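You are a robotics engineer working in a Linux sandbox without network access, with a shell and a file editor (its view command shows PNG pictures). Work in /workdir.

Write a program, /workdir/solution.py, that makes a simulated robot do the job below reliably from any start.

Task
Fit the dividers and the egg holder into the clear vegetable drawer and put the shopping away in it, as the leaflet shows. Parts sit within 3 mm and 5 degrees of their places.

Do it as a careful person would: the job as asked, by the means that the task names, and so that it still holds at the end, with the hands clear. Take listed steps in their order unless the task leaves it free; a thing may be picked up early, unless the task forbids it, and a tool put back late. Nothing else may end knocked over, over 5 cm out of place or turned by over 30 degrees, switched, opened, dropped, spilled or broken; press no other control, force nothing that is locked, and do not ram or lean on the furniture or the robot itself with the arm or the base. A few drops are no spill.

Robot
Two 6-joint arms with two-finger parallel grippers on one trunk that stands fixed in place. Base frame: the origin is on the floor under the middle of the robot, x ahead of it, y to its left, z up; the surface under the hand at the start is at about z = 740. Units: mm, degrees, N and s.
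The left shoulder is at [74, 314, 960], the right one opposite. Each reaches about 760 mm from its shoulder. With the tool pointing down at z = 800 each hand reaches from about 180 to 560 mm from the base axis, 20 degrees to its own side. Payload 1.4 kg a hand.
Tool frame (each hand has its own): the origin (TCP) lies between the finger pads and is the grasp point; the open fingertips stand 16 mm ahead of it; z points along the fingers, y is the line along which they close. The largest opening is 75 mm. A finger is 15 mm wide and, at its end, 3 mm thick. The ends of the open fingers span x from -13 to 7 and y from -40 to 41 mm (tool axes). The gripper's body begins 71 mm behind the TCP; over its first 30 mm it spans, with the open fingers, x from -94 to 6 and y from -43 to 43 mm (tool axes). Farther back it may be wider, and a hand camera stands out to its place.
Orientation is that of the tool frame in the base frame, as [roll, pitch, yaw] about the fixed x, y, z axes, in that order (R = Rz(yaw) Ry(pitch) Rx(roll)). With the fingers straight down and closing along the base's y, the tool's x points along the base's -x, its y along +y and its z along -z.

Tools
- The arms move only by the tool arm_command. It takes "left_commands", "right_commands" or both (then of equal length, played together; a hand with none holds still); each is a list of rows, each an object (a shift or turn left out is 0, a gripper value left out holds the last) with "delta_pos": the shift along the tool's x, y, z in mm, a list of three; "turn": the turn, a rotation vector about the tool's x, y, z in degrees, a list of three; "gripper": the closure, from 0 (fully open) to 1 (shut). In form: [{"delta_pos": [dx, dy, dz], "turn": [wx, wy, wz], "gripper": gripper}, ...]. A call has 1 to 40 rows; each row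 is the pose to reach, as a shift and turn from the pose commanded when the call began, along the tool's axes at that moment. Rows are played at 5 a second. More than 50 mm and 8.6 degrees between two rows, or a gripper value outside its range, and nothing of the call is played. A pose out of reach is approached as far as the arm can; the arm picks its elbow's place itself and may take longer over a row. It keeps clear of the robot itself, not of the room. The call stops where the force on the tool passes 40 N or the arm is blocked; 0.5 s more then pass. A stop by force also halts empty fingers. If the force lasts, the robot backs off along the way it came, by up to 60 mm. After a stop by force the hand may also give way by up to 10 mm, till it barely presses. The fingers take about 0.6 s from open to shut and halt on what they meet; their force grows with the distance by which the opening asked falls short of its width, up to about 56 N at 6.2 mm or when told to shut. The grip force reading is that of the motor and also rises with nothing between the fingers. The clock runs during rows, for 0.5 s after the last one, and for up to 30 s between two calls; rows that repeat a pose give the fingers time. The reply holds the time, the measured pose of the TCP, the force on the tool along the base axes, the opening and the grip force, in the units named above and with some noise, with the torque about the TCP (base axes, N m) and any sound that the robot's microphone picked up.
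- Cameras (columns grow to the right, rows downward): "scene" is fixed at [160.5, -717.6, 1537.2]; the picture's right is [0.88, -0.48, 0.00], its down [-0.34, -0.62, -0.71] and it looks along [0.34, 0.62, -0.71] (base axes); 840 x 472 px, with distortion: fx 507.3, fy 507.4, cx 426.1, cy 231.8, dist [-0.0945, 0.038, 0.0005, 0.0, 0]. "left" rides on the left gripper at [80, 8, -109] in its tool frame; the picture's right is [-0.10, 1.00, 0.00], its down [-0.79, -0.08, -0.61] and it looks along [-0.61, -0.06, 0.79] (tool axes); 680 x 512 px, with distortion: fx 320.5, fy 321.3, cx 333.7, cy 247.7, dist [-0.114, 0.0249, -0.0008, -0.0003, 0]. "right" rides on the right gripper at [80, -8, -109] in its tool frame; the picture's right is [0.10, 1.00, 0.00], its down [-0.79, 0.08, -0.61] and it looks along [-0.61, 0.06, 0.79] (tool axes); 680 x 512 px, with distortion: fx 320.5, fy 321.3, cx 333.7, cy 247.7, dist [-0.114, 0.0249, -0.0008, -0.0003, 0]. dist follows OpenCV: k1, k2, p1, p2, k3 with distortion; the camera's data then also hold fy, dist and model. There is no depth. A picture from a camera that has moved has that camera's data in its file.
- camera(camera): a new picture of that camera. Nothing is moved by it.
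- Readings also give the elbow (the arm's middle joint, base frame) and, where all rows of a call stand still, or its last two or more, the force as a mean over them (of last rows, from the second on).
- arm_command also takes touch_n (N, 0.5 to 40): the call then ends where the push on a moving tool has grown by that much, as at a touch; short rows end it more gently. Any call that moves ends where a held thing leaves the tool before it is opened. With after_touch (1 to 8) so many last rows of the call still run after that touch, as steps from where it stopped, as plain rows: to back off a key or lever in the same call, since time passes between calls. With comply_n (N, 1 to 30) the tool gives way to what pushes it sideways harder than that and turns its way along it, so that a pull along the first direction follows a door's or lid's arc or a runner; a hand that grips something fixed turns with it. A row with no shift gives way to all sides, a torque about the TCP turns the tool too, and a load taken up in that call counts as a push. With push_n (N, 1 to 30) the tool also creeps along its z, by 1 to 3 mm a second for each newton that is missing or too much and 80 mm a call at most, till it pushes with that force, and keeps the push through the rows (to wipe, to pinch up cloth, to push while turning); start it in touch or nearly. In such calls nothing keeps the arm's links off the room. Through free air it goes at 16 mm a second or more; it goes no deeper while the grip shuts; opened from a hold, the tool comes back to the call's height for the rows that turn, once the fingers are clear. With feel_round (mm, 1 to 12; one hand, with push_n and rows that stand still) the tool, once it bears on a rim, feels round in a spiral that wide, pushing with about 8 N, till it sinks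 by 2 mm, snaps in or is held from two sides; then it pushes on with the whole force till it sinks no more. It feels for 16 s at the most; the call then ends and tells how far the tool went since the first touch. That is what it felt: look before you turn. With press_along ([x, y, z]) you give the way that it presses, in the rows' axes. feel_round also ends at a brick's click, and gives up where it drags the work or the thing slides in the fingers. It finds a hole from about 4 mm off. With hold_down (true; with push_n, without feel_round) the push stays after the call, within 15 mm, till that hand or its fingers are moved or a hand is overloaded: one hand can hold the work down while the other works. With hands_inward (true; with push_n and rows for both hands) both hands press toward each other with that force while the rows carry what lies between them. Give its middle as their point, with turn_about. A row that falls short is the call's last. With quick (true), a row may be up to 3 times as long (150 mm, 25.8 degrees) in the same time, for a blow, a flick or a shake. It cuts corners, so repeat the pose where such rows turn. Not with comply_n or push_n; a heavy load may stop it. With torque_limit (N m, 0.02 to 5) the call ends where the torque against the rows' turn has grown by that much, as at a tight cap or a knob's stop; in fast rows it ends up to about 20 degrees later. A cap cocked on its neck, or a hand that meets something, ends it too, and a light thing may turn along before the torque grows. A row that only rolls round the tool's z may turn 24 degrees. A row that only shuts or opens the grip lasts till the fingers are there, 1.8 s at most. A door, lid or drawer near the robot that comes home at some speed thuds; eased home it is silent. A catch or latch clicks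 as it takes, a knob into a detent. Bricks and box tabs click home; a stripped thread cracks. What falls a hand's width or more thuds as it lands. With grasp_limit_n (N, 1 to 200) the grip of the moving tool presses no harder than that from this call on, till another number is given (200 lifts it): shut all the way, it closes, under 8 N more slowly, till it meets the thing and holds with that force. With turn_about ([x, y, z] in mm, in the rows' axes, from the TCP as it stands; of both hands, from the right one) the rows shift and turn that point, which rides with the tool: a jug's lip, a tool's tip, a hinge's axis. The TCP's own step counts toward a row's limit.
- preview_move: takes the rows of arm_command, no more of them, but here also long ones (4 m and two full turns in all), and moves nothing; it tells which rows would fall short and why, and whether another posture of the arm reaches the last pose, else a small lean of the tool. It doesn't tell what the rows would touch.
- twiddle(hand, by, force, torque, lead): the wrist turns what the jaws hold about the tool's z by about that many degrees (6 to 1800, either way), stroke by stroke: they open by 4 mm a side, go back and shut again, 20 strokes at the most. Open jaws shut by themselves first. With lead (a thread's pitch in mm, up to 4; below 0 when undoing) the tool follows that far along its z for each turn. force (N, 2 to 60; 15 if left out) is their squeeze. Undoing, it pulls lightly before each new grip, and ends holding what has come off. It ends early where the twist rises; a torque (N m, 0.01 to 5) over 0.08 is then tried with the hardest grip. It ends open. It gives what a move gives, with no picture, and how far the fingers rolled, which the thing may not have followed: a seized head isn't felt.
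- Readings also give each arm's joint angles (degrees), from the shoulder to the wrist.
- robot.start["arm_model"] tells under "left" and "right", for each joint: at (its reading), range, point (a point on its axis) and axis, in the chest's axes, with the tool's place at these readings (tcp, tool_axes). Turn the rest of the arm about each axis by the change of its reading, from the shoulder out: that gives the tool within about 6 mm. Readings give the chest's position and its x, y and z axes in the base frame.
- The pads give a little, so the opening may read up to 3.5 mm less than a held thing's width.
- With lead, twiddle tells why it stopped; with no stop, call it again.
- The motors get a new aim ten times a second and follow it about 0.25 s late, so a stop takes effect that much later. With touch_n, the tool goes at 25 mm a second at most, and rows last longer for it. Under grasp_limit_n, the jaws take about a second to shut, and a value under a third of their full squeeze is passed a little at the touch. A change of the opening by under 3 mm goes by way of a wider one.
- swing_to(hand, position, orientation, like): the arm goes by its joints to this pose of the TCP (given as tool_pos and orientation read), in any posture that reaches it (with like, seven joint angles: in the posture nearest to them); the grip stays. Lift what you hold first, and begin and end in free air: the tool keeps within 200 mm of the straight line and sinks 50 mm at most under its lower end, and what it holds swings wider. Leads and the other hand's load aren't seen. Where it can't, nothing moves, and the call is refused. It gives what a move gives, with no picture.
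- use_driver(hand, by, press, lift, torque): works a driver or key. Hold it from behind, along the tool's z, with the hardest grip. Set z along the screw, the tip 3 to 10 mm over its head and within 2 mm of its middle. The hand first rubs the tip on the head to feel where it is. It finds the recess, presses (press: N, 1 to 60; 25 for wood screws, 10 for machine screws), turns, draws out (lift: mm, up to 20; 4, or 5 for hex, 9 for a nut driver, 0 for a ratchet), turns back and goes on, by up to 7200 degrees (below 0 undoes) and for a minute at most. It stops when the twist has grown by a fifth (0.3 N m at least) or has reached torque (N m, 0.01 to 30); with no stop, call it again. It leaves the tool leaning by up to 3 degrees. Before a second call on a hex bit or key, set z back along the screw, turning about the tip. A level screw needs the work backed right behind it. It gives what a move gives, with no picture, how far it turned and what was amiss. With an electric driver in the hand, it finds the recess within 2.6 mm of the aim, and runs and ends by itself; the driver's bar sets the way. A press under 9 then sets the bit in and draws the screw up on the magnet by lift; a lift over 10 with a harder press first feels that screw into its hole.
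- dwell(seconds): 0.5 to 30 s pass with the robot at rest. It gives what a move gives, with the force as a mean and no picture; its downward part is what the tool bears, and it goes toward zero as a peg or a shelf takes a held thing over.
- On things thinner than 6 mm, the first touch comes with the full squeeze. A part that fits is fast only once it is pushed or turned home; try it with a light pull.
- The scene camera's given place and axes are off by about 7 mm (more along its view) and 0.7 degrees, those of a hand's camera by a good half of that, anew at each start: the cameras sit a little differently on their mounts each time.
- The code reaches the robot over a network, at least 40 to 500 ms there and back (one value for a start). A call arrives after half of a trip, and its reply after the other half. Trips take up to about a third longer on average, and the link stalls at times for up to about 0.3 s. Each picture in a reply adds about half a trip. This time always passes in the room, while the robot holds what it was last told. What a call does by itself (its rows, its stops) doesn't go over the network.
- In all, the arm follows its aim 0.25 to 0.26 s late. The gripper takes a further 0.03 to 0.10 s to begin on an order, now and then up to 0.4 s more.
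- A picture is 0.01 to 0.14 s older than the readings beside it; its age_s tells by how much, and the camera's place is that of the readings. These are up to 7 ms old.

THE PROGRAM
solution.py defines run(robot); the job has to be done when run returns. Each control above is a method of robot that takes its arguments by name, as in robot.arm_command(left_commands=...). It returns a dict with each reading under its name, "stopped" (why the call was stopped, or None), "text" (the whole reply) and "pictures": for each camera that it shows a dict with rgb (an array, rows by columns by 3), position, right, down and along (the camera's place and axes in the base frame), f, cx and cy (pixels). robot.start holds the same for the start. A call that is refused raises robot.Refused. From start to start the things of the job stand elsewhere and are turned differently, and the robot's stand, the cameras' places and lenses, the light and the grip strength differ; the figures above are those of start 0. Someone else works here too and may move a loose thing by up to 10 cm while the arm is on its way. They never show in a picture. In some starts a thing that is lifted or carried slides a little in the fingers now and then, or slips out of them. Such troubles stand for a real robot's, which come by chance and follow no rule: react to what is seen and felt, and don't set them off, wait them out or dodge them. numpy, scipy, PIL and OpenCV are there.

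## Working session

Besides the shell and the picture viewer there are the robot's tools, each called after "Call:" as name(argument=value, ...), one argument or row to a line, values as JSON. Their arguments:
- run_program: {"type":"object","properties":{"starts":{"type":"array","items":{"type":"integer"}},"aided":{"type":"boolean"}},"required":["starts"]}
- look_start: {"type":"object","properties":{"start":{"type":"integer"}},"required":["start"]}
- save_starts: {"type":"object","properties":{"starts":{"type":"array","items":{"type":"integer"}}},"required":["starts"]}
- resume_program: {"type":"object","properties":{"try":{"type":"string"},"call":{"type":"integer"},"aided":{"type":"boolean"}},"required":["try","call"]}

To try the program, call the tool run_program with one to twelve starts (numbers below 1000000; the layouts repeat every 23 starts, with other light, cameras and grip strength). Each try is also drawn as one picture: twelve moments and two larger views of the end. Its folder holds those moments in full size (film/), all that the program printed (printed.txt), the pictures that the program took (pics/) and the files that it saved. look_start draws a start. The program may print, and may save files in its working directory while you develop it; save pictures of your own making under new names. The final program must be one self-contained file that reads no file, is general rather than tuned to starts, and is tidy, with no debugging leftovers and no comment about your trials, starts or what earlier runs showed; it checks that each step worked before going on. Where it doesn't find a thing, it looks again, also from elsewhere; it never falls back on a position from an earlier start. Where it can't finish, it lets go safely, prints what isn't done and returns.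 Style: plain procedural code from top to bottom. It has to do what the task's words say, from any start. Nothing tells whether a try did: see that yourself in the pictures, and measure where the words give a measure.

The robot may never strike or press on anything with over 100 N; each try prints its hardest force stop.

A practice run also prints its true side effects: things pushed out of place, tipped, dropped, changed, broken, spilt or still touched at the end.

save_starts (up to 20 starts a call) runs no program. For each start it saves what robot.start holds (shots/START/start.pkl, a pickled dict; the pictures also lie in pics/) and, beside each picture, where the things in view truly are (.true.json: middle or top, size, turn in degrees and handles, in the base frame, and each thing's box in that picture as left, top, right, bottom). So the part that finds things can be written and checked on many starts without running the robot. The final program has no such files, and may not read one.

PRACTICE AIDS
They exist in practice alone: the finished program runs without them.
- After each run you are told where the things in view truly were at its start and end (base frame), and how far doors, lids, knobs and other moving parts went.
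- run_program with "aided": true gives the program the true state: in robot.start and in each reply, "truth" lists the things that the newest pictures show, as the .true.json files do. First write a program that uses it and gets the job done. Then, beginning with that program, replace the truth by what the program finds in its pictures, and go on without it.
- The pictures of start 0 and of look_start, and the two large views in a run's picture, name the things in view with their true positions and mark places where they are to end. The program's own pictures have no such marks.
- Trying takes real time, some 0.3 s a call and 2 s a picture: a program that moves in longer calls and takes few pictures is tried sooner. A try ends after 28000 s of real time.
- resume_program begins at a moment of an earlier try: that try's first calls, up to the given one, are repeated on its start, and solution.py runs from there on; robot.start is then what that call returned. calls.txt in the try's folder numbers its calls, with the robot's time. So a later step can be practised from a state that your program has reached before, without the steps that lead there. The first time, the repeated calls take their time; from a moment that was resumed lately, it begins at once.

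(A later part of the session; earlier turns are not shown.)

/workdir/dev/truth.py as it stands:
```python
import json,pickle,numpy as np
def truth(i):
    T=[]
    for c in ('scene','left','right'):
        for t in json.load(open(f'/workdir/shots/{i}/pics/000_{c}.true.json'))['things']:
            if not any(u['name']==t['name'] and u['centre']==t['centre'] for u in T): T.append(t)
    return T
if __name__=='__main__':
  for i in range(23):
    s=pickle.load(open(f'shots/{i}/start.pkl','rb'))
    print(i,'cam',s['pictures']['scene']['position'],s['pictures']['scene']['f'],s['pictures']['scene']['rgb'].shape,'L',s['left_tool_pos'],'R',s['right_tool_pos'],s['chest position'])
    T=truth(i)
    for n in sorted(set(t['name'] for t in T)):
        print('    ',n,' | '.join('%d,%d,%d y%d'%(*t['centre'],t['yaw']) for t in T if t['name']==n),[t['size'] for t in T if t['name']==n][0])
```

```bash
cd /workdir; cat dev/src/50_*.py dev/src/55_*.py dev/src/60_*.py
```

```text
# ---------------------------------------------------------------- planning

def grip_style(spots, depths, leans, force, mass):
    """spots: where the fingers may close on it (x, z), how wide it is there, and the cost of that.
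    depths: how far ahead of the tool's origin they may touch it. leans: of the closing line."""
    return dict(spots=np.array(spots, float), depths=depths, leans=leans, force=force, mass=mass)


GRIPS = {
    'long divider': grip_style([(x, 60, 4, (x / 40) ** 2) for x in span(-120, 120, 10)], [0, 4], [0], 200, 0.1),
    'short divider': grip_style([(x, 58, 4, (x / 10) ** 2) for x in (0, -12, 12)], [0, 5], [0], 200, 0.02),
    'cross divider': grip_style([(x, 58, 4, (x / 20) ** 2) for x in (0, -15, 15, -30, 30)], [0], [0], 200, 0.04),
    'egg holder': grip_style([(x, 42, 3.4, (x / 8) ** 2) for x in (0, -7, 7)], [0, 4, 8], [0], 200, 0.03),
    'egg': grip_style([(0, 25, 43, 0), (-3, 30, 43, 4), (-7, 35, 43, 12)], [2, 6, 9], [0, -6, 6, -12, 12, -18, 18], 10, 0.06),
    'mandarin': grip_style([(0, 21, 52, 0), (0, 26, 52, 0.5), (-8, 29, 52, 8), (-17, 32, 52, 16)], [2, 8], [0, -7, 7, -14, 14], 6, 0.08),
    'rice cake': grip_style([(x, 21, 50, (x / 12) ** 2) for x in (0, -12, 12)], [2, 6, 10], [0], 6, 0.22),
    'radish': grip_style([(x, 25, 52, ((x - 3) / 12) ** 2) for x in (3, -9, 15)], [2, 6, 10], [0, -12, 12], 20, 0.3),
    'bottle': grip_style([(0, 42, 38.4, 0), (0, 68, 26, 0.5)], [2, 6, 10], [0], 15, 0.08),
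}


def turns_of(name):
    """The turns about its z that leave a thing looking the same, as a column of poses."""
    return spin(Z, np.arange(0, 360, THINGS[name]['kind']['period'] or 10.0))[:, None]


def grasps_of(name):
    """Ways to hold a thing: tool poses in its frame, by turn and style, with each style's width and cost."""
    grip, period = GRIPS[sort_of(name)], THINGS[name]['kind']['period']
    spot, depth, lean, tilt, turn = grid(range(len(grip['spots'])), grip['depths'], grip['leans'], span(-45, 70, 5),
                                         [0, 180] if period == 360 else [0])
    x, z, width, cost = grip['spots'][spot.astype(int)].T
    styles = shift(x, 0, z) @ spin(Z, turn) @ spin(X, lean) @ spin(-Y, tilt) @ DOWN @ shift(2, 0, -depth)
    cost = cost + (depth / 7) ** 2 + (lean / 14) ** 2 + ((tilt - 10) / 40) ** 2
    aloft = shift(0, 0, 2 * TABLE_Z)
    solids = THINGS[name]['kind']['solids']
    itself = aloft @ shift(*solids[:, :3].T), solids
    for across in np.unique(width):
        shut, ajar = (clearance(aloft @ styles[width == across], hand_balls(across + gap), itself) for gap in (2, 14))
        cost[width == across] += np.where(shut > 0.5, tight(ajar), np.inf)
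    able = np.isfinite(cost)
    return turns_of(name) @ styles[able], width[able], cost[able]


def obstacles(*leave_out):
    return room_solids([name for name in shaped_things() if name not in leave_out and THINGS[name]['parent'] not in ARMS])


def clearance(poses, balls, solids, enough=12.0):
    """For each pose of a set of balls: how far they stay from the table and the solids."""
    points = carry(poses, balls[..., :3])
    radii = np.broadcast_to(balls[..., 3], points.shape[:2])
    least = np.minimum((points[..., 2] - radii).min(1) - TABLE_Z, enough)
    owner, points, radii = np.indices(radii.shape)[0].ravel(), points.reshape(-1, 3), radii.ravel()
    order = np.argsort(points[:, 2] - radii)
    owner, points, radii = owner[order], points[order], radii[order]
    lowest, middle, half = points[:, 2] - radii, (points.max(0) + points.min(0)) / 2, np.ptp(points, axis=0) / 2
    for pose, row in zip(*solids):
        extent = abs(pose[:3, :3]) @ row[3:6] + enough
        if (abs(pose[:3, 3] - middle) < half + extent + radii.max()).all():
            near = np.flatnonzero(abs(points[:np.searchsorted(lowest, pose[2, 3] + extent[2]), 0] - pose[0, 3])
                                  < extent[0] + radii.max())
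            near = near[abs(points[near, 1] - pose[1, 3]) < extent[1] + radii[near]]
            np.minimum.at(least, owner[near], solid_distance(row, (points[near] - pose[:3, 3]) @ pose[:3, :3]) - radii[near])
    return least


def thing_balls(name):
    edges = THINGS[name]['kind']['edges']
    cells = np.unique(edges[:, :3] // 6, axis=0, return_index=True)[1]
    return np.c_[edges[cells, :3], np.zeros(len(cells))]


def tight(room):
    """The cost of having only so many millimetres, or degrees of a joint, to spare."""
    return np.where(room > 0.3, 14 * np.exp(-np.maximum(room, 0) / 1.6), np.inf)


def finger_way(tool):
    """The way up that slides the open fingers along what is between them."""
    closing = tool[..., :3, 1]
    return unit(Z - closing[..., 2:] * closing)


def level_above(name, pose):
    """The height at which a thing's underside is clear of all that is near this pose."""
    poses, rows = obstacles(name, 'leaflet')
    near = solid_distance(rows, carry(inverse(poses), pose[None, :3, 3])[:, 0]) < THINGS[name]['kind']['size'] + 70
    return max((poses[near, 2, 3] + rows[near, 5]).max(initial=0) + 8, pose[2, 3] + 45)


def hand_cost(hand, tools, openings, solids, lift, limit):
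    """What it costs to have the hand at each pose and to lift it from there; infinite from the limit on."""
    cost = np.full(len(tools), np.inf)
    able = np.flatnonzero(joint_room(backward(hand, tools)) > -8)
    room = [joint_room(joints_for(hand, moved(tools[able], up * Z))) for up in (0, lift[able, None])]
    cost[able] = tight(np.minimum(*room) / 1.5)
    for opening in np.unique(openings):
        balls = hand_balls(opening)
        for some in (balls[::7], balls):
            able = np.flatnonzero((cost < limit) & (openings == opening))
            if len(able):
                extra = tight(clearance(tools[able], some, solids))
                cost[able] += extra if some is balls else np.where(cost[able] + extra < limit[able], 0, np.inf)
    return np.where(cost < limit, cost, np.inf)


def plan_release(name, hand, held, widths, costs, goals, limit):
    """The cheapest goal, turn and style in which to let go of a thing, as their numbers, with the cost."""
    releases = where(goals['parent']) @ goals['releases']
    before = goals['costs'][:, None, None] + np.zeros((len(held), 1)) + costs
    order, around, best = np.argsort(before, None), obstacles(name), None
    level = level_above(name, where(goals['parent']) @ goals['rests'][0])
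    for start in range(0, len(order), 4000):
        some = order[start:start + 4000]
        some = some[before.flat[some] < limit]
        if len(some) == 0:
            break
        goal, turn, style = np.unravel_index(some, before.shape)
        total = before.flat[some] + hand_cost(hand, releases[goal] @ held[turn, style], widths[style] + 4, around,
                                              level - releases[goal, 2, 3], limit - before.flat[some])
        k = np.argmin(total)
        if total[k] < limit:
            limit, best = total[k], (goal[k], turn[k], style[k])
    return best, limit


def plan_move(name, goals, limit):
    """The cheapest way for either hand to take a thing to one of the goals, or None."""
    held, widths, costs = grasps_of(name)
    pose, plan = where(name), None
    tools = (pose @ held).reshape(-1, 4, 4)
    lift = np.full(len(tools), level_above(name, pose) - pose[2, 3])
    for hand in sorted(ARMS, key=lambda hand: norm(SHOULDER[hand] - pose[:3, 3])):
        picks = hand_cost(hand, tools, np.tile(widths + 8, len(held)), obstacles(name), lift,
                          np.tile(limit - costs, len(held))).reshape(held.shape[:2])
        best, limit = plan_release(name, hand, held, widths, picks.min(0) + costs, goals, limit)
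        if best:
            style = best[2]
            plan = dict(hand=hand, grasp=held[np.argmin(picks[:, style]), style], width=widths[style], cost=limit)
            DEBUG(plan.update(best=best, held=held[best[1:]], parts=(costs[style], picks[:, style].min(), goals['costs'][best[0]])))
    return plan


def best_opening(name, tool, width, least):
    """The opening that leaves the fingers as much room outside as inside."""
    gaps = span(least, min(FULL_OPEN - width, 24), 1.5)
    room = np.array([clearance(tool[None], hand_balls(width + gap)[:-len(BODY_BALLS)], obstacles(name))[0] for gap in gaps])
    return width + gaps[np.argmax(np.minimum(room + 1, gaps / 2) + gaps / 100)]


def robot_balls(hand, q=None):
    """A whole arm and its hand as balls in the base frame, for one posture or a stack."""
    q = ARMS[hand]['joints'] if q is None else q
    balls = hand_balls(ARMS[hand]['opening'])
    balls = np.vstack([balls[:-len(BODY_BALLS):8] + (0, 0, 0, 4), BODY_BALLS[::2] + (0, 0, 0, 3), BODY_BALLS[-2:]])
    held = ARMS[hand]['holds']
    if held:
        carried = thing_balls(held)[::2]
        balls = np.vstack([balls, np.c_[carry(inverse(where(hand)) @ where(held), carried[:, :3]), carried[:, 3] + 2]])
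    points = carry(true_tool(hand, q), balls[:, :3])
    return np.concatenate([np.concatenate([points, np.broadcast_to(balls[:, 3:], points.shape[:-1] + (1,))], -1),
                           arm_balls(hand, q)], -2)


def free_room(hand, q, others):
    """For a stack of postures: the room to the table, the things and other balls (the other arm)."""
    balls = robot_balls(hand, q)
    room = clearance(np.tile(np.eye(4), (len(q), 1, 1)), balls, obstacles(), 40)
    for other in others[::2]:
        room = np.minimum(room, (norm(balls[..., :3] - other[:3]) - balls[..., 3]).min(1) - other[3] - 15)
    return room


def between(hand, start, end, step):
    """Joint angles after start up to end, with the tool moving at most step mm and step / 5 degrees."""
    tools = forward(hand, np.linspace(start, end, 11))
    six = to_six(inverse(tools[:-1]) @ tools[1:])
    longest = 10 * max(norm(six[:, :3]).max(), 5 * norm(six[:, 3:]).max())
    return np.linspace(start, end, int(longest / step) + 2)[1:]


def ways_up(hand, q):
    """The posture itself and postures above it, some drawn toward the shoulder."""
    tool = true_tool(hand, q)
    inward = unit((SHOULDER[hand] - tool[:3, 3]) * (1, 1, 0))
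    up, back = grid([40, 90, 150, 220], [0, 40, 100, 180])
    raised = joints_for(hand, moved(tool, up[:, None] * Z + back[:, None] * inward))
    return np.vstack([q, raised[joint_room(raised) > 2]])


def route(hand, end):
    """Joint angles to pass on a short free way to a posture; None where there is none."""
    start, others = ARMS[hand]['joints'], robot_balls(OTHER[hand])
    ends = true_tool(hand, np.array([start, end]))[:, :3, 3]
    at_ends = free_room(hand, np.array([start, end]), others)
    checked = {}

    def shortfall(a, b):
        if (key := (a.tobytes(), b.tobytes())) not in checked:
            q = between(hand, a, b, 15)
            wanted = (np.minimum(at_ends, 10) - 2 + 0.25 * norm(true_tool(hand, q)[:, None, :3, 3] - ends)).min(1)
            checked[key] = (np.minimum(wanted, 25) - free_room(hand, q, others)).max()
        return checked[key]

    paths = [np.array([start, a, b, end]) for a in ways_up(hand, start) for b in ways_up(hand, end)]
    paths.sort(key=lambda path: norm(np.diff(path, axis=0) * (1, 1, 1, 0.5, 0.3, 0.2)).sum())
    for slack in (0, 6):
        for path in paths:
            if all(shortfall(path[k], path[k + 1]) <= slack for k in (0, 2, 1)):
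                return path[1:]
    return None


def viewpoint(hand, point, distance, others, turn=0.0, face=None):
    """A posture from which the hand's camera sees a point from about that far, or None.
    turn: how far to the side of the line from the shoulder it should look.
    face: the normal of a plate that it should not see edge on."""
    radial = np.degrees(np.arctan2(*(point - SHOULDER[hand])[1::-1]))
    far, steep, aside = grid(distance * np.array([0.85, 1, 1.2, 1.45, 1.8]), span(6, 62, 8), span(-75, 75, 15))
    camera = (inverse(where(hand)) @ where(hand + ' camera'))[:3, 3]
    eyes = point - far[:, None] * pointing(radial + aside, steep)[:, :3, 2]
    q = joints_for(hand, moved(pointing(radial + aside, steep - 17) @ shift(*-camera), eyes))
    cost = 8 * abs(np.log(far / distance)) + ((steep - 28) / 20) ** 2 + ((aside - turn) / 40) ** 2 + tight(joint_room(q) / 3 - 1)
    if face is not None:
        cost += 20 * np.maximum(0.55 - abs(unit(eyes - point) @ face), 0)
    best = np.argsort(cost)[:250]
    best = best[np.isfinite(cost[best])]
    if len(best) == 0:
        return None
    sight = unit(eyes[best] - point)
    blocked = clearance(np.eye(4)[None].repeat(len(best), 0), np.concatenate(
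        [point + sight[:, None] * span(45, 150, 3)[:, None], np.zeros((len(best), 36, 1))], -1), obstacles()) < 0
    cost = cost[best] + 3 * blocked + tight(free_room(hand, q[best], others) / 3 - 6)
    return q[best[np.argmin(cost)]] if np.isfinite(cost.min()) else None
# ---------------------------------------------------------------- where the leaflet puts things
# In the drawer's frame. The long divider runs across it; two cross dividers part the front into
# three compartments and the short one parts the back into two.

FLOOR, INNER_X, INNER_Y = 3.0, 117.0, 187.0
FRONT, BACK = (LONG_SLOT - 2 - INNER_X) / 2, (LONG_SLOT + 2 + INNER_X) / 2
OUTER_BAY = (CROSS_SLOT + 2 + INNER_Y) / 2
EGG_SEAT = 11.0
# Each compartment's middle, half its size, the turn of what lies in it, and their spots from the middle.
BAYS = {
    'mandarin': ((FRONT, 0), (78, 60), 0, list(zip(*grid([38, -38], [29, -29])))),
    'rice cake': ((FRONT, -OUTER_BAY), (78, 61), 0, [(0, -29), (0, 29)]),
    'radish': ((BACK, (INNER_Y + SHORT_SLOT + 2) / 2), (36, 118), -90, [(0, 0)]),
    'bottle': ((BACK, (SHORT_SLOT - 2 - INNER_Y) / 2), (36, 67), 0, [(0, -31), (0, 31)]),
}
# How each may be let go of where the fingers have no room: shifts along x and y, heights and rolls.
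LEEWAY = {
    'mandarin': ([0, -4, 4], [0], [0, 5, 10], [0]),
    'rice cake': ([0], span(-12, 12, 3), span(0, 40, 5), span(-24, 24, 8)),
    'radish': ([0, -3, 3], [0, -10, 10], span(0, 55, 5), span(-36, 36, 12)),
    'bottle': ([0, -5, 5], [0, -4, 4], [0], [0]),
}


def relative(name, parent):
    return inverse(where(parent)) @ where(name)


def seats_of(name):
    """The poses in which things of this sort are to end, and the thing whose frame they are in."""
    sort = sort_of(name)
    if sort == 'long divider':
        return 'drawer', (shift(LONG_SLOT, 0, FLOOR) @ spin(Z, 90.0))[None]
    if sort in ('short divider', 'cross divider'):
        side, slots = (1, [SHORT_SLOT]) if sort == 'short divider' else (-1, [CROSS_SLOT, -CROSS_SLOT])
        seats = []
        for slot in slots:
            at_wall = np.array([side * INNER_X, slot])
            at_long = carry(relative('long divider', 'drawer'), np.array([[slot, -2 * side, 0]]))[0, :2]
            turn = np.degrees(np.arctan2(*(side * (at_wall - at_long))[::-1]))
            seats.append(shift(*(at_wall + at_long) / 2, FLOOR) @ spin(Z, turn))
        return 'drawer', np.array(seats)
    if sort == 'egg holder':
        return 'drawer', shift(FRONT, OUTER_BAY, FLOOR)[None]
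    if sort == 'egg':
        return 'egg holder', shift(*np.array(HOLDER_HOLES).T, EGG_SEAT)
    middle, _, turn, spots = BAYS[sort]
    return 'drawer', shift(*(middle + np.array(spots)).T, FLOOR) @ spin(Z, turn)


def in_place(name):
    """Whether a thing is known to sit where the leaflet shows it."""
    if name not in shaped_things() or THINGS[name]['parent'] in ARMS:
        return False
    sort, period = sort_of(name), THINGS[name]['kind']['period']
    parent, seats = seats_of(name)
    pose = relative(name, parent)
    off = inverse(seats[np.argmin(norm(seats[:, :3, 3] - pose[:3, 3]))]) @ pose
    turned = abs((heading(off) + period / 2) % period - period / 2) if period else 0
    if sort == 'egg':
        return norm(off[:3, 3] + 10 * off[:3, 2] - 10 * Z) < 5 and slant(off) < 15
    if sort in BAYS:
        middle, half = BAYS[sort][:2]
        body = carry(pose, THINGS[name]['kind']['solids'][:1, :3])[0]
        low = body[2] < FLOOR + THINGS[name]['kind']['solids'][0, 2] + 9
        return (abs(body[:2] - middle) < half).all() and low and turned < 20 and (sort != 'bottle' or slant(off) < 12)
    return norm(off[:3, 3]) < 2.8 and max(turned, slant(off)) < 3


def goals_of(name):
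    """Where a thing may be let go of, where it then comes to rest, and what each choice costs."""
    sort = sort_of(name)
    parent, seats = seats_of(name)
    free = np.ones(len(seats), bool)
    for other in shaped_things():
        if other != name and sort_of(other) == sort and in_place(other):
            free[np.argmin(np.where(free, norm(seats[:, :3, 3] - relative(other, parent)[:3, 3]), np.inf))] = False
    if sort == 'egg' and (free & (seats[:, 0, 3] == 0)).any():
        free &= seats[:, 0, 3] == 0
    seats = seats[free][:1] if sort == 'rice cake' else seats[free]
    if sort == 'egg':
        seat, up = grid(range(len(seats)), [4, 7])
        rests = seats[seat.astype(int)]
        return dict(parent=parent, rests=rests, releases=moved(rests, up[:, None] * Z), costs=(up - 4) / 1.5)
    if sort not in LEEWAY:
        return dict(parent=parent, rests=seats, releases=seats, costs=np.zeros(len(seats)))
    seat, x, y, up, roll = grid(range(len(seats)), *LEEWAY[sort])
    rests, balls, axis = shift(x, y, 0) @ seats[seat.astype(int)], thing_balls(name), THINGS[name]['kind']['solids'][0, 2]
    releases = rests @ shift(0, 0, axis) @ spin(X, roll) @ shift(0, 0, -axis)
    lowest = carry(releases, balls[:, :3])[..., 2].min(1)
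    releases = moved(releases, (lowest[np.argmin(abs(roll))] - lowest + up + 1.2)[:, None] * Z)
    room = [clearance(where(parent) @ moved(poses, 8 * Z), balls, obstacles(name)) for poses in (releases, rests)]
    costs = tight(np.minimum(room[0] + 1, room[1] + 4)) + (x * x + y * y) / 50 + up / 5 + (roll / 18) ** 2
    return dict(parent=parent, rests=rests, releases=releases, costs=costs)


def stopovers(name):
    """Goals on the table, or in the carton, from which the thing can be taken anew with a better grip."""
    parent, seats = seats_of(name)
    target = (where(parent) @ seats)[:, :3, 3].mean(0)
    if sort_of(name) == 'egg' and 'carton' in shaped_things():
        rests = where('carton') @ shift(*np.array(CARTON_HOLES).T, EGG_SEAT)
        room = clearance(rests, thing_balls(name), obstacles(name, 'carton'), 40) + 20
    else:
        x, y, yaw = grid(span(270, 720, 25), span(-620, 560, 25), span(-90, 90, 45) if THINGS[name]['kind']['period'] else [0])
        rests = on_table(x, y, yaw)
        room = clearance(moved(rests, 100 * Z), thing_balls(name)[::4], (moved(obstacles(name)[0], 100 * Z), obstacles(name)[1]), 40)
    shoulder = min(SHOULDER.values(), key=lambda shoulder: norm(shoulder - target))
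    reach = norm((rests[:, :3, 3] - shoulder)[:, :2])
    costs = tight(room / 4 - 3) + ((reach - 400) / 90) ** 2 + np.where(norm(rests[:, :3, 3] - where(name)[:3, 3]) < 30, np.inf, 0)
    best = np.argsort(costs)[:40]
    return dict(parent=None, rests=rests[best], releases=moved(rests[best], 1.2 * Z), costs=costs[best])
# ---------------------------------------------------------------- moving

# Per joint: the turn over which friction builds up, its growth with the torque, how far the motor
# rests from its aim, and how far it gives way to each N m of a load.
FRICTION_RUN = np.array([0.2, 0.2, 0.95, 0.6, 0.18, 0.32])
FRICTION_PER_NM = np.array([0, 0.03, 0, 0, 0, 0])
USUAL_DROOP = np.array([0.02, -0.08, -0.06, 0.07, 0, 0.02])
SOFTNESS = np.array([0, 0.5, 0.9, 2.4, 2, 0])


class Setback(Exception):
    """A step did not work out."""


def note(reply):
    for hand, arm in ARMS.items():
        take_reading(hand, read_pose(reply, hand))
        arm['opening'] = reply[hand + '_grip_width']


def play(robot, hand, tools, gripper=None, **options):
    """Sends poses, as they are to be commanded, to one arm."""
    arm = ARMS[hand]
    rows = [dict(delta_pos=six[:3].tolist(), turn=six[3:].tolist()) for six in to_six(inverse(arm['aim']) @ tools)]
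    if gripper is not None:
        rows = [dict(row, gripper=gripper) for row in rows]
    reply = robot.arm_command(**{hand + '_commands': rows}, **options)
    arm['aim'] = tools[-1]
    DEBUG_PLAY(hand, tools, gripper, options, reply)
    if reply['stopped']:
        arm['aim'] = read_pose(reply, hand)
        note(reply)
        resync(robot, hand)
        raise Setback('the %s arm stopped: %s' % (hand, reply['stopped']))
    note(reply)


def aim_for(hand, q, run):
    """The motors' aim for a posture: it leads by what the load and, after a run, friction hold back."""
    arm = ARMS[hand]
    own, loaded = (gravity_torque(hand, q, load) for load in (0.0, arm['load']))
    friction = FRICTION_LAG + FRICTION_PER_NM * (own - 9.2) + BACKLASH
    aim = q + USUAL_DROOP + arm['droop'] - SOFTNESS * (loaded - own) + friction * np.tanh(run / FRICTION_RUN)
    return np.clip(aim, JOINT_LOW + (0, 0, 16, 0, 0, 0), JOINT_HIGH)


def follow(robot, hand, path, step):
    """Moves through joint angles, with rows about a step (mm) apart."""
    rows, last, run = [backward(hand, ARMS[hand]['aim'])], ARMS[hand]['joints'], np.zeros(6)
    for q in path:
        run, last = np.where(run * (q - last) < 0, 0, run) + q - last, q
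        rows.extend(between(hand, rows[-1], aim_for(hand, q, run), step))
    eased = [rows[-1] + share * (rows[-2] - rows[-1]) for share in (0.4, 0.1, 0)]
    tools = forward(hand, np.array(rows[1:-1] + eased))
    for start in range(0, len(tools), 24):
        play(robot, hand, tools[start:start + 24])
    DEBUG_MOVE(hand, path, step)


def travel(robot, hand, q):
    """Goes to a posture through free air."""
    path = route(hand, q)
    if path is None:
        raise Setback('no free way for the %s arm' % hand)
    ARMS[hand]['droop'] *= 0.5
    follow(robot, hand, path, 28 if ARMS[hand]['holds'] else 40)


def miss(hand, tool):
    """How far the hand is from a pose, in mm; a degree counts as two."""
    return norm(to_six(inverse(tool) @ where(hand)) * (1, 1, 1, 2, 2, 2))


def glide(robot, hand, tool, step=12.0):
    """Moves the hand straight to a pose."""
    start = where(hand)
    six = to_six(inverse(start) @ tool)
    shares = np.linspace(0, 1, int(max(norm(six[:3]), 5 * norm(six[3:])) / step) + 2)[1:]
    path = joints_for(hand, start @ np.array([from_six(share * six) for share in shares]))
    if not np.isfinite(path).all():
        raise Setback('out of reach for the %s arm' % hand)
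    follow(robot, hand, path, step + 10)
    return path[-1]


def settle(robot, hand, tool, tolerance, step=12.0):
    """Glides to a pose in free air and corrects till the readings agree with it."""
    for _ in range(3):
        q = glide(robot, hand, tool, step)
        off = miss(hand, tool)
        ARMS[hand]['droop'] += 0.7 * off ** 2 / (off ** 2 + 9) * np.clip(q - ARMS[hand]['joints'], -1, 1)
        if off < tolerance:
            break


def set_fingers(robot, hand, opening, force=200):
    """Opens or shuts the fingers and waits till they stand still."""
    for _ in range(4):
        before = ARMS[hand]['opening']
        play(robot, hand, np.array([ARMS[hand]['aim']] * 2), 1 - opening / FULL_OPEN, grasp_limit_n=force)
        if min(abs(ARMS[hand]['opening'] - before), abs(ARMS[hand]['opening'] - opening)) < 0.4:
            break


def resync(robot, hand):
    """After a stop the commanded pose is unknown; this sets it to where the arm stands."""
    arm = ARMS[hand]
    angles = Rotation.from_matrix(arm['aim'][:3, :3]).as_euler('xyz', degrees=True)
    try:
        note(robot.swing_to(hand=hand, position=arm['aim'][:3, 3].tolist(), orientation=angles.tolist(),
                            like=np.insert(arm['joints'], 2, 0).tolist()))
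    except robot.Refused:
        pass


def park(robot, hand):
    q = joints_for(hand, moved(pointing(70.0 * SIDE[hand], 15.0), (150, 560 * SIDE[hand], 1020)))
    if norm(q - ARMS[hand]['joints']) > 10:
        travel(robot, hand, q)


def take_view(robot, camera):
    reply = robot.camera(camera=camera)
    view = make_view(camera, reply['pictures'][camera])
    DEBUG_VIEW(view, reply)
    return view


def look(robot, camera, name=None):
    """Takes a new picture into the filter; tells whether it bears out the named thing."""
    view = take_view(robot, camera)
    fits = track(view)
    DEBUG_FITS(view, fits, [name, 'drawer'])
    return name in fits and fits[name]['good']
```

```bash
cd /workdir; cat dev/src/70_*.py dev/src/80_*.py dev/debug.py dev/x_sweep.py dev/replay.py dev/lib.py dev/build.py
```

```text
# ---------------------------------------------------------------- finding everything

SHOPPING = {'egg': 6, 'mandarin': 4, 'rice cake': 2, 'radish': 1, 'bottle': 2}
# Where the left hand looks at the table from (x, y, z, azimuth, tilt); the right one mirrors it.
LOOKOUTS = [(300, 560, 980, 15, 0), (300, 260, 980, 0, 0), (340, 60, 1000, -25, 10), (480, 90, 1020, -25, 24),
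            (470, 120, 980, -75, 22), (540, 360, 1000, 0, 25), (400, 400, 980, 10, 10), (460, 500, 1000, 45, 18)]


def all_named(sort):
    return ['%s %d' % (sort, k + 1) for k in range(SHOPPING[sort])]


def sweep(robot, hand):
    """Pictures of this hand's half of the table."""
    views = []
    for x, y, z, azimuth, tilt in np.array(LOOKOUTS, float):
        travel(robot, hand, joints_for(hand, moved(pointing(azimuth * SIDE[hand], tilt), (x, y * SIDE[hand], z))))
        views.append(take_view(robot, hand))
    park(robot, hand)
    return views


def survey(robot):
    """Finds the things, and with them the errors of the cameras and arms."""
    overview = [make_view('scene', robot.start['pictures']['scene'])]
    for hand in ARMS:
        park(robot, hand)
    overview.append(take_view(robot, 'scene'))
    views = sweep(robot, 'left') + sweep(robot, 'right')
    find(['drawer'], overview, on_table(*grid(span(400, 640, 6), span(-280, 200, 6))), span(-20, 20, 2.5))
    loosen('drawer', [8, 8, 0, 0, 0, 0])
    for view in overview + views:
        fits = track(view)
        DEBUG_FITS(view, fits)
    x, y = where('drawer')[:2, 3]
    find(['leaflet'], views, on_table(*grid(x + span(150, 280, 5), y + span(-130, 80, 6))), span(-14, 14, 2))
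    find(['rack'], views, on_table(*grid(span(230, 450, 4), span(-300, 220, 8))), 90 + span(-15, 15, 1.5))
    for name, (x, y) in RACK_PLACES.items():
        set_thing(name, 'rack', shift(x, y, RACK_FLOOR), [1.5, 0.7, 0.3, 1, 0.2, 0.3])
    for names in (['egg holder'], ['carton'], *map(all_named, ['radish', 'rice cake', 'bottle', 'mandarin'])):
        find(names, views, free_places())
    for view in views:
        track(view)
    find(all_named('egg'), views, np.vstack([free_places(), where('carton') @ shift(*np.array(CARTON_HOLES).T, 11)]))
    for view in views:
        fits = track(view)
        DEBUG_FITS(view, fits)


def haunts(name, points, radius):
    """Where a lost thing may stand: within a radius of some points, and in the seats made for it."""
    parent, seats = seats_of(name)
    seats = where(parent) @ seats
    if name in RACK_PLACES:
        return np.vstack([seats, where('rack') @ shift(RACK_PLACES[name][0] + span(-20, 20, 4), RACK_PLACES[name][1], RACK_FLOOR)])
    floor = where('drawer') @ shift(*grid(span(-100, 100, 5), span(-170, 170, 5)), FLOOR)
    places = [free_places([name]), floor, seats]
    if sort_of(name) == 'egg':
        places.append(where('carton') @ shift(*np.array(CARTON_HOLES).T, EGG_SEAT))
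    places = np.vstack(places)
    return places[(norm(places[:, None, :2, 3] - points[:, :2]) < radius).any(1)]


def seek(robot, name):
    """Looks for a lost thing where it was, then from other sides, then all over the table."""
    thing = THINGS[name]
    points = np.array([where(name)[:3, 3], thing.get('taken from', where(name))[:3, 3]])
    points[:, 2] = TABLE_Z + 25
    points = points[:1] if norm(points[0] - points[1]) < 100 else points[::-1]
    views, yaws = [], [0.0] if name in RACK_PLACES else None
    for turn in (0, 50, -50, None):
        for point in points if turn is not None else ():
            hand = min(ARMS, key=lambda hand: norm(SHOULDER[hand] - point))
            park(robot, OTHER[hand])
            q = viewpoint(hand, point, 330, robot_balls(OTHER[hand]), turn)
            if q is not None:
                travel(robot, hand, q)
                set_fingers(robot, hand, FULL_OPEN)
                views.append(take_view(robot, hand))
                track(views[-1])
        if turn is None:
            for hand in ARMS:
                park(robot, OTHER[hand])
                views += sweep(robot, hand)
            for view in views:
                track(view)
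        if views and find([name], views, haunts(name, points, 999 if turn is None else 170), yaws):
            thing['lost'] = False
            loosen(name, [0, 0, 1, 1, 1, 0])
            for view in views:
                fits = track(view)
                DEBUG_FITS(view, fits, [name])
            if (abs(relative(name, 'drawer')[:2, 3]) < (INNER_X, INNER_Y)).all():
                hang_on(name, 'drawer')
            return
# ---------------------------------------------------------------- handling one thing

# How far a thing may be from where it is thought to be in the fingers, along the tool's axes.
GRIPPED_SD = [1, 0.3, 1, 0.7, 1.5, 0.5]
CARRIED_SD = [1, 0.1, 1.5, 0.2, 2.5, 0.2]


def is_part(name):
    return sort_of(name) not in SHOPPING


def hover_over(robot, hand, tool, way, least):
    """Travels to a place over a pose, as high as a hand should pass over things if the arm reaches."""
    heights = span(least, max(least, 85), 10)
    q = joints_for(hand, moved(tool, heights[:, None] * way))
    room = joint_room(q)
    if room[0] < 0:
        raise Setback('out of reach for the %s arm' % hand)
    travel(robot, hand, q[np.flatnonzero(room >= min(room[0], 4))[-1]])


def take(robot, name, plan):
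    """Looks at a thing from close by, grips it and lifts it."""
    hand, grip = plan['hand'], GRIPS[sort_of(name)]
    arm, planned = ARMS[hand], where(name)
    tool = planned @ plan['grasp']
    way, lift = finger_way(tool), level_above(name, planned) - planned[2, 3]
    park(robot, OTHER[hand])
    hover_over(robot, hand, tool, way, lift)
    set_fingers(robot, hand, best_opening(name, tool, plan['width'], 6))
    glide(robot, hand, moved(tool, 50 * way))
    loosen(name, [1.5, 1.5, 0, 0, 0, 0.5 * bool(THINGS[name]['kind']['period'])])
    if not look(robot, hand, name):
        THINGS[name]['lost'] = True
        raise Setback('the %s is not where it was' % name)
    if norm(where(name)[:3, 3] - planned[:3, 3]) > 7:
        raise Setback('the %s has moved' % name)
    tool = where(name) @ plan['grasp']
    settle(robot, hand, moved(tool, 22 * way), 2.2)
    glide(robot, hand, tool, 6)
    DEBUG('   at grasp, miss', to_six(inverse(tool) @ where(hand)), 'opening', arm['opening'])
    if miss(hand, tool) > 6:
        THINGS[name]['lost'] = True
        raise Setback('the fingers met something on their way to the %s' % name)
    set_fingers(robot, hand, 0, grip['force'])
    DEBUG('   gripped', arm['opening'], 'miss', to_six(inverse(tool) @ where(hand)))
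    if not plan['width'] * 0.75 - 4 < arm['opening'] < plan['width'] + 4:
        THINGS[name]['lost'] = True
        raise Setback('the fingers did not close on the %s' % name)
    arm.update(holds=name, load=grip['mass'], gripped=arm['opening'])
    THINGS[name]['taken from'] = where(name)
    in_plane = from_six(to_six(inverse(tool) @ where(hand)) * (1, 0, 1, 0, 1, 0))
    set_thing(name, hand, inverse(plan['grasp'] @ in_plane), np.zeros(6))
    loosen(name, GRIPPED_SD, where(hand))
    glide(robot, hand, moved(tool, lift * Z))


def check_hold(robot, hand, cameras, sd):
    """Feels that the thing is still in the fingers and sees where it sits there now."""
    name = ARMS[hand]['holds']
    if not still_holds(hand):
        raise Setback('the %s has left the fingers' % name)
    loosen(name, sd, where(hand))
    for camera in cameras:
        look(robot, camera, name)


def tool_to_put(hand, pose):
    """The pose of the hand that puts what it holds at this pose."""
    return pose @ relative(hand, ARMS[hand]['holds'])


def bring_over(robot, hand, goals):
    """Carries the held thing over the goal that suits its present seat in the fingers best.
    Returns the poses of its release and of its rest, in the frame of the goals' parent."""
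    name, parent = ARMS[hand]['holds'], goals['parent']
    for _ in range(3):
        grasp, turns = relative(hand, name), turns_of(name)
        best, _ = plan_release(name, hand, turns @ grasp, np.array([ARMS[hand]['gripped'] + 2]), np.zeros(1), goals, 60)
        if best is None:
            raise Setback('there is no room to put the %s down' % name)
        release, rest = (goals[key][best[0]] @ turns[best[1], 0] for key in ('releases', 'rests'))
        pose = where(parent) @ release
        tool = tool_to_put(hand, pose)
        hover_over(robot, hand, tool, Z, level_above(name, pose) - pose[2, 3])
        cameras = [hand]
        if 'divider' in name:
            cameras += watch(robot, OTHER[hand], pose, tool)
        check_hold(robot, hand, cameras, CARRIED_SD)
        DEBUG('   slid', to_six(inverse(relative(hand, name)) @ grasp), 'doubt', doubt(name, parent or 'drawer'))
        if norm(to_six(inverse(grasp) @ relative(hand, name))) < 6:
            break
    return release, rest, cameras


def watch(robot, hand, pose, busy_tool):
    """Brings the free hand to where it sees a divider go in; returns the cameras to watch with."""
    busy = OTHER[hand]
    others = robot_balls(busy, np.array([ARMS[busy]['joints'], joints_for(busy, busy_tool)])).reshape(-1, 4)
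    q = viewpoint(hand, pose[:3, 3] + 80 * Z, 330, others, face=pose[:3, 1])
    if q is None:
        return ['scene']
    travel(robot, hand, q)
    return [hand]


def off_by(name, pose):
    """How far the two ends of a thing's underside are from where they should be, along its axes."""
    ends = THINGS[name]['kind']['solids'][0, 3] * np.array([X, -X])
    return carry(inverse(pose) @ where(name), ends) - ends


def lower(robot, hand, parent, release, cameras):
    """Lowers the held thing in stages, and makes good at each what the pictures show."""
    name = ARMS[hand]['holds']
    stages = [88, 72, 45] if 'divider' in name else [22]
    for up in stages:
        for attempt in range(4):
            settle(robot, hand, tool_to_put(hand, moved(where(parent) @ release, up * Z)), 3, 8)
            loosen('drawer', [0.3, 0.3, 0, 0, 0, 0.08])
            check_hold(robot, hand, cameras[-1:], np.array(CARRIED_SD) / 3)
            off = off_by(name, moved(where(parent) @ release, up * Z))
            DEBUG('   stage', up, 'off', off.ravel(), 'doubt', doubt(name, parent or 'drawer'))
            if abs(off[:, :2]).max() < (2.5 if sort_of(name) in BAYS else 1.4) and abs(off[:, 2]).max() < 3:
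                break
            if off[:, 2].max() > 5:
                raise Setback('the %s does not go down' % name)
    tool = tool_to_put(hand, where(parent) @ release)
    glide(robot, hand, tool, 6)
    DEBUG('   at release, miss', to_six(inverse(tool) @ where(hand)))
    if miss(hand, tool) > 7:
        raise Setback('the %s does not go down' % name)


def let_go(robot, hand, parent, rest):
    """Opens the fingers as far as there is room and draws the hand out."""
    arm = ARMS[hand]
    name, tool = arm['holds'], where(hand)
    drop = max(where(name)[2, 3] - (where(parent) @ rest)[2, 3], 0)
    set_fingers(robot, hand, best_opening(name, tool, arm['gripped'] + 2, 4))
    arm.update(holds=None, load=0.0)
    rolls = 3 + drop / 2 if sort_of(name) in ('egg', 'mandarin', 'radish') else 0.7
    set_thing(name, parent, rest, [1.5 + drop / 6, 1.5 + drop / 6, 1, rolls, rolls * (sort_of(name) == 'egg') + 0.3, 0.7 + drop / 10])
    if parent == 'egg holder':
        loosen(parent, [1, 1, 0, 0, 0, 0.5])
    glide(robot, hand, moved(tool, max(level_above(name, where(name)) + 12 - tool[2, 3], 45) * finger_way(tool)))


def inspect(robot, hand, name):
    """Looks at a thing from where its outline is in good sight; tells whether it was seen."""
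    point = carry(where(name), THINGS[name]['kind']['solids'][:1, :3] * 1.8)[0]
    for turn in (0, 45, -45):
        q = viewpoint(hand, point, 230 + THINGS[name]['kind']['size'] / 2, robot_balls(OTHER[hand]), turn)
        if q is not None:
            travel(robot, hand, q)
            if look(robot, hand, name):
                return True
    return False


def still_holds(hand):
    arm = ARMS[hand]
    return arm['holds'] is not None and arm['opening'] > 0.7 * arm['gripped'] - 1


def draw_out(robot, hand):
    """Raises the hand, with what it holds, out from among the things, as far as it reaches."""
    tool, name = where(hand), ARMS[hand]['holds']
    lowest = robot_balls(hand)[:, 2].min()
    way = Z if name else finger_way(tool)
    heights = span(0, max(TABLE_Z + 95 - lowest, 0), 5)
    heights = heights[np.cumprod(joint_room(joints_for(hand, moved(tool, heights[:, None] * way))) > 0) > 0]
    if len(heights) > 1:
        glide(robot, hand, moved(tool, heights[-1] * way))


def move_thing(robot, name, goals, plan):
    """Takes a thing and puts it down at one of the goals, with a few tries at the latter."""
    hand = plan['hand']
    take(robot, name, plan)
    for tries_left in (2, 1, 0):
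        try:
            release, rest, cameras = bring_over(robot, hand, goals)
            lower(robot, hand, goals['parent'], release, cameras)
            break
        except Setback as setback:
            if not (tries_left and still_holds(hand)):
                raise
            print('again: %s' % setback)
            draw_out(robot, hand)
    let_go(robot, hand, goals['parent'], rest)
    if not look(robot, cameras[-1], name) and not inspect(robot, hand, name):
        THINGS[name]['lost'] = True
    DEBUG('   ends', to_six(inverse(where(goals['parent']) @ rest) @ where(name)), 'in drawer', relative(name, 'drawer')[:3, 3], in_place(name))


def put_away(robot, name):
    """One move of a thing: to its place or, where that can't be done with one grip, to a stopover."""
    goals = goals_of(name)
    plan = plan_move(name, goals, 30 if is_part(name) or THINGS[name].get('stopovers') else 16)
    if plan is None and 'divider' not in name:
        THINGS[name]['stopovers'] = True
        goals = stopovers(name)
        plan = plan_move(name, goals, 50)
    if plan is None:
        raise Setback('no way to take the %s was found' % name)
    DEBUG(name, 'to', goals['parent'], plan['hand'], 'cost %.1f' % plan['cost'], np.round(plan['parts'], 1), 'grasp', plan['grasp'][:3, 3], 'tilt %.0f' % (180 - slant(plan['grasp'])), 'call', len(_LOG['plays']))
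    move_thing(robot, name, goals, plan)


def free_hands(robot):
    """After a setback: puts back what is still held, and gets the fingers clear."""
    for hand, arm in ARMS.items():
        name = arm['holds']
        if still_holds(hand):
            draw_out(robot, hand)
            back = THINGS[name]['taken from'][None]
            release, rest, cameras = bring_over(robot, hand, dict(parent=None, rests=back, releases=back, costs=np.zeros(1)))
            lower(robot, hand, None, release, cameras)
            let_go(robot, hand, None, rest)
        elif name:
            arm.update(holds=None, load=0.0)
            hang_on(name, None)
            THINGS[name]['lost'] = True
        elif robot_balls(hand)[:, 2].min() < TABLE_Z + 90:
            set_fingers(robot, hand, min(arm['opening'] + 5, FULL_OPEN))
        draw_out(robot, hand)


def put_all_away(robot, names):
    """Works on things of one sort till all are in place; tells whether they are."""
    setbacks = 0
    while setbacks < 3 + len(names):
        left = [name for name in names if not in_place(name)]
        if not left:
            return True
        name = min(left, key=lambda name: THINGS[name].get('moves', 0))
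        try:
            free_hands(robot)
            for other in list(THINGS):
                if THINGS[other].get('lost'):
                    seek(robot, other)
            if THINGS[name].get('lost') or THINGS[name].get('moves', 0) > 6:
                raise Setback('the %s is not found or does not stay' % name)
            if not in_place(name):
                THINGS[name]['moves'] = THINGS[name].get('moves', 0) + 1
                put_away(robot, name)
        except Setback as setback:
            print('setback: %s' % setback)
            DEBUG('SETBACK', setback)
            setbacks += 1
    return False


def run(robot):
    start_filter(robot.start)
    for hand in ARMS:
        resync(robot, hand)
    survey(robot)
    steps = [['long divider'], ['short divider'], ['cross divider 1', 'cross divider 2'], ['egg holder']]
    for names in steps + [all_named(sort) for sort in SHOPPING]:
        if not put_all_away(robot, names):
            print('not done: %s' % sort_of(names[0]))
            if is_part(names[0]):
                break
    for hand in ARMS:
        park(robot, hand)
import pickle as _pickle, time as _time
np.set_printoptions(suppress=True, precision=2, linewidth=220)
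_LOG = dict(moves=[], plays=[], views=[], notes=[])
def DEBUG(*a, **k):
    if a and a[0] is not None:
        if '__OFFLINE__' in globals(): print(*a, **k)
        else:
            with open('debug.txt', 'a') as f: print(*a, **k, file=f)
def _state():
    return dict(mean=FILTER['mean'].copy(), cov=FILTER['cov'].astype(np.float32), arms={h: {k: (v.copy() if hasattr(v, 'copy') else v) for k, v in a.items()} for h, a in ARMS.items()},
                things={n: {k: v for k, v in t.items() if k != 'kind'} for n, t in THINGS.items()})
def DEBUG_PLAY(hand, tools, gripper, options, reply):
    _LOG['plays'].append(dict(hand=hand, tools=tools, gripper=gripper, options=options, reply={k: v for k, v in reply.items() if k not in ('pictures', 'truth')}))
    extra = [l for l in reply['text'].split('\n') if any(w in l.lower() for w in ('sound', 'thud', 'click', 'crack', 'short', 'heard'))]
    if reply['stopped'] or extra: DEBUG('   call', len(_LOG['plays']), 't', reply['time_s'], reply['stopped'], extra)
def DEBUG_MOVE(hand, path, step):
    a = ARMS[hand]
    _LOG['moves'].append(dict(hand=hand, path=np.array(path), step=step, q=a['joints'].copy(), aim=backward(hand, a['aim']), droop=a['droop'].copy(), load=a['load'], play=len(_LOG['plays'])))
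def DEBUG_VIEW(view, reply):
    view['number'] = len(_LOG['views'])
    _LOG['views'].append(dict(camera=view['camera'], picture={k: v for k, v in view['picture'].items() if k != 'rgb'}, truth=reply.get('truth'), state=_state(), play=len(_LOG['plays'])))
def DEBUG_FITS(view, fits, only=None):
    DEBUG('  v%s %s:' % (view.get('number'), view['camera'][0]), ' '.join('%s%s=%.2f/%.1f/%d' % ('' if f['good'] else '!', n[:3] + n[-1], f['support'], f['surprise'], f['count']) for n, f in fits.items() if not f['good'] or only is None or n in only))
def DEBUG_END():
    DEBUG('END', {n: in_place(n) for n in THINGS if sort_of(n) in GRIPS and not in_place(n)}, {n: np.round(np.r_[relative(n, 'drawer')[:3, 3], heading(relative(n, 'drawer')), slant(where(n))], 1).tolist() for n in THINGS if sort_of(n) in GRIPS})
    _LOG['end'] = _state(); _LOG['poses'] = {n: where(n) for n in THINGS}
    _pickle.dump(_LOG, open('log.pkl', 'wb')); print('cpu %.0f s, calls %d, views %d' % (_time.process_time(), len(_LOG['plays']), len(_LOG['views'])))

_run = run
def run(robot):
    try:
        _run(robot)
    except Exception:
        import traceback; print(traceback.format_exc()[-900:]); DEBUG(traceback.format_exc())
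    DEBUG_END()
def run(robot):
    start_filter(robot.start)
    for hand in ARMS:
        resync(robot, hand)
    for hand in ARMS:
        park(robot, hand)
    take_view(robot, 'scene')
    sweep(robot, 'left'); sweep(robot, 'right')
    _pickle.dump(_LOG, open('log.pkl', 'wb'))
exec(open('/workdir/dev/lib.py').read())
import re
def load_run(run):
    d=glob.glob('/workdir/runs/%s*'%run)[0]; L=pickle.load(open(d+'/log.pkl','rb'))
    nums=sorted(int(os.path.basename(f).split('_')[0]) for f in glob.glob(d+'/pics/*.json'))
    L['dir']=d; L['nums']=nums[-len(L['views']):] if L['views'] else []
    return L
def set_state(s):
    THINGS.clear(); ARMS.clear()
    FILTER.update(mean=s['mean'].copy(),cov=s['cov'].astype(float))
    for h,a in s['arms'].items(): ARMS[h]={k:(v.copy() if hasattr(v,'copy') else v) for k,v in a.items()}
    for n,t in s['things'].items(): THINGS[n]=dict(t,kind=KINDS['fingers'] if 'fingers' in n else KINDS.get(sort_of(n)))
def get_view(L,k,state=True):
    v=L['views'][k]; cam=v['camera'].split()[0]
    if state: set_state(v['state'])
    f=glob.glob(L['dir']+'/pics/%03d_%s.*g'%(L['nums'][k],cam))[0]
    pic=dict(v['picture'],rgb=cv2.imread(f)[:,:,::-1].copy())
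    view=make_view(cam,pic); view['number']=k
    return view
if __name__=='__main__' and len(sys.argv)>2 and sys.argv[0].endswith('replay.py'):
    L=load_run(sys.argv[1]); ims=[]
    for k in map(int,sys.argv[2].split(',')):
        view=get_view(L,k); fits=track(view); DEBUG_FITS(view,fits)
        im=draw(view,fits,1.0,'nomask' not in sys.argv); cv2.putText(im,'v%d'%k,(5,20),0,.7,(255,255,255),2); ims.append(im)
    sheet(ims,int(sys.argv[3]) if len(sys.argv)>3 else 2)
import glob,pickle,sys,time,os
sys.path.insert(0,'/workdir/dev')
__OFFLINE__=1
for f in sorted(glob.glob('/workdir/dev/src/*.py')): exec(compile(open(f).read(),f,'exec'))
exec(open('/workdir/dev/debug.py').read())
np.set_printoptions(suppress=True,precision=2,linewidth=200)
from truth import truth
def true_things(i):
    out={};n={}
    for t in truth(i%23):
        nm={'vegetable drawer':'drawer','brown egg':'egg'}.get(t['name'],t['name']); c=t['centre']
        if nm not in KINDS: continue
        yaw=t['yaw']+{'drawer':90,'egg holder':90}.get(nm,180 if 'divider' in nm else 0)
        T=shift(c[0],c[1],t['foot_top_z'][0])@spin(Z,float(yaw))
        if nm=='drawer': T=T@shift(6,0,0)
        if nm in('egg','mandarin','cross divider'): n[nm]=n.get(nm,0)+1; nm+=' %d'%n[nm]
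        out[nm]=T
    return out
def set_arms(e):
    for h in SIDE:
        c=e['cmd'][h]; T=shift(*c[0]); T[:3,:3]=c[1]; ARMS[h]['aim']=T; take_reading(h,read_pose(e['state'],h)); ARMS[h]['opening']=e['state'][h+'_grip_width']
def draw(view,fits,s=1.0,mask=True):
    im=(255*(view['picture']['rgb'][:,:,::-1]/255.)**.7).astype(np.uint8)
    if mask: im[view['masked']]=(im[view['masked']]*.7+[40,0,0]).astype(np.uint8)
    im=cv2.resize(im,None,fx=s,fy=s,interpolation=cv2.INTER_CUBIC); txt=[]
    for n,f in fits.items():
        edges,outward,at,normal,scale,offset,close,rate=f['DEBUG']
        P=at+normal*(rate@f['change'])[:,None]
        for p,c in zip(P,close.max(1)):
            cv2.circle(im,tuple((((p+.5)*s-.5)*8).astype(int).tolist()),int(7),(0,255,0) if c>.3 else (0,0,255),-1,16,3)
        txt.append(('%s %.2f'%(n[:9],f['support']),P.mean(0)*s,f.get('good',1)))
    flip=view['camera']!='scene camera'
    if flip: im=np.ascontiguousarray(im[::-1,::-1])
    for t,p,g in txt:
        if flip: p=np.array(im.shape[1::-1])-p
        cv2.putText(im,t,(int(p[0])-30,int(p[1])),0,.4,(0,255,255) if g else (255,0,255),1,16)
    return im
def sheet(ims,cols=3,name='a'):
    h=max(i.shape[0] for i in ims); w=min(i.shape[1] for i in ims)
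    ims=[cv2.resize(i,(w,int(i.shape[0]*w/i.shape[1])),interpolation=cv2.INTER_AREA) for i in ims]; h=max(i.shape[0] for i in ims)
    ims=[cv2.copyMakeBorder(i,0,h-i.shape[0],0,0,0) for i in ims]
    while len(ims)%cols: ims.append(ims[0]*0)
    cv2.imwrite(f'/workdir/view/{name}.png',np.vstack([np.hstack(ims[k:k+cols]) for k in range(0,len(ims),cols)]))
import glob,sys,re
parts=[open(f).read().rstrip('\n')+'\n' for f in sorted(glob.glob('/workdir/dev/src/*.py'))]
src='\n\n'.join(parts)
if 'final' in sys.argv:
    src=src.replace(",\n                DEBUG=(edges, outward, at, normal, scale, offset, close[best], rate))",")")
    src=''.join(l for l in src.splitlines(True) if 'DEBUG' not in l)
else:
    src+='\n\n'+open('/workdir/dev/debug.py').read()
    for f in sys.argv[1:]: src+='\n\n'+open(f).read()
open('/workdir/solution.py','w').write(src); compile(src,'solution.py','exec'); print(len(src.splitlines()),'lines')
```

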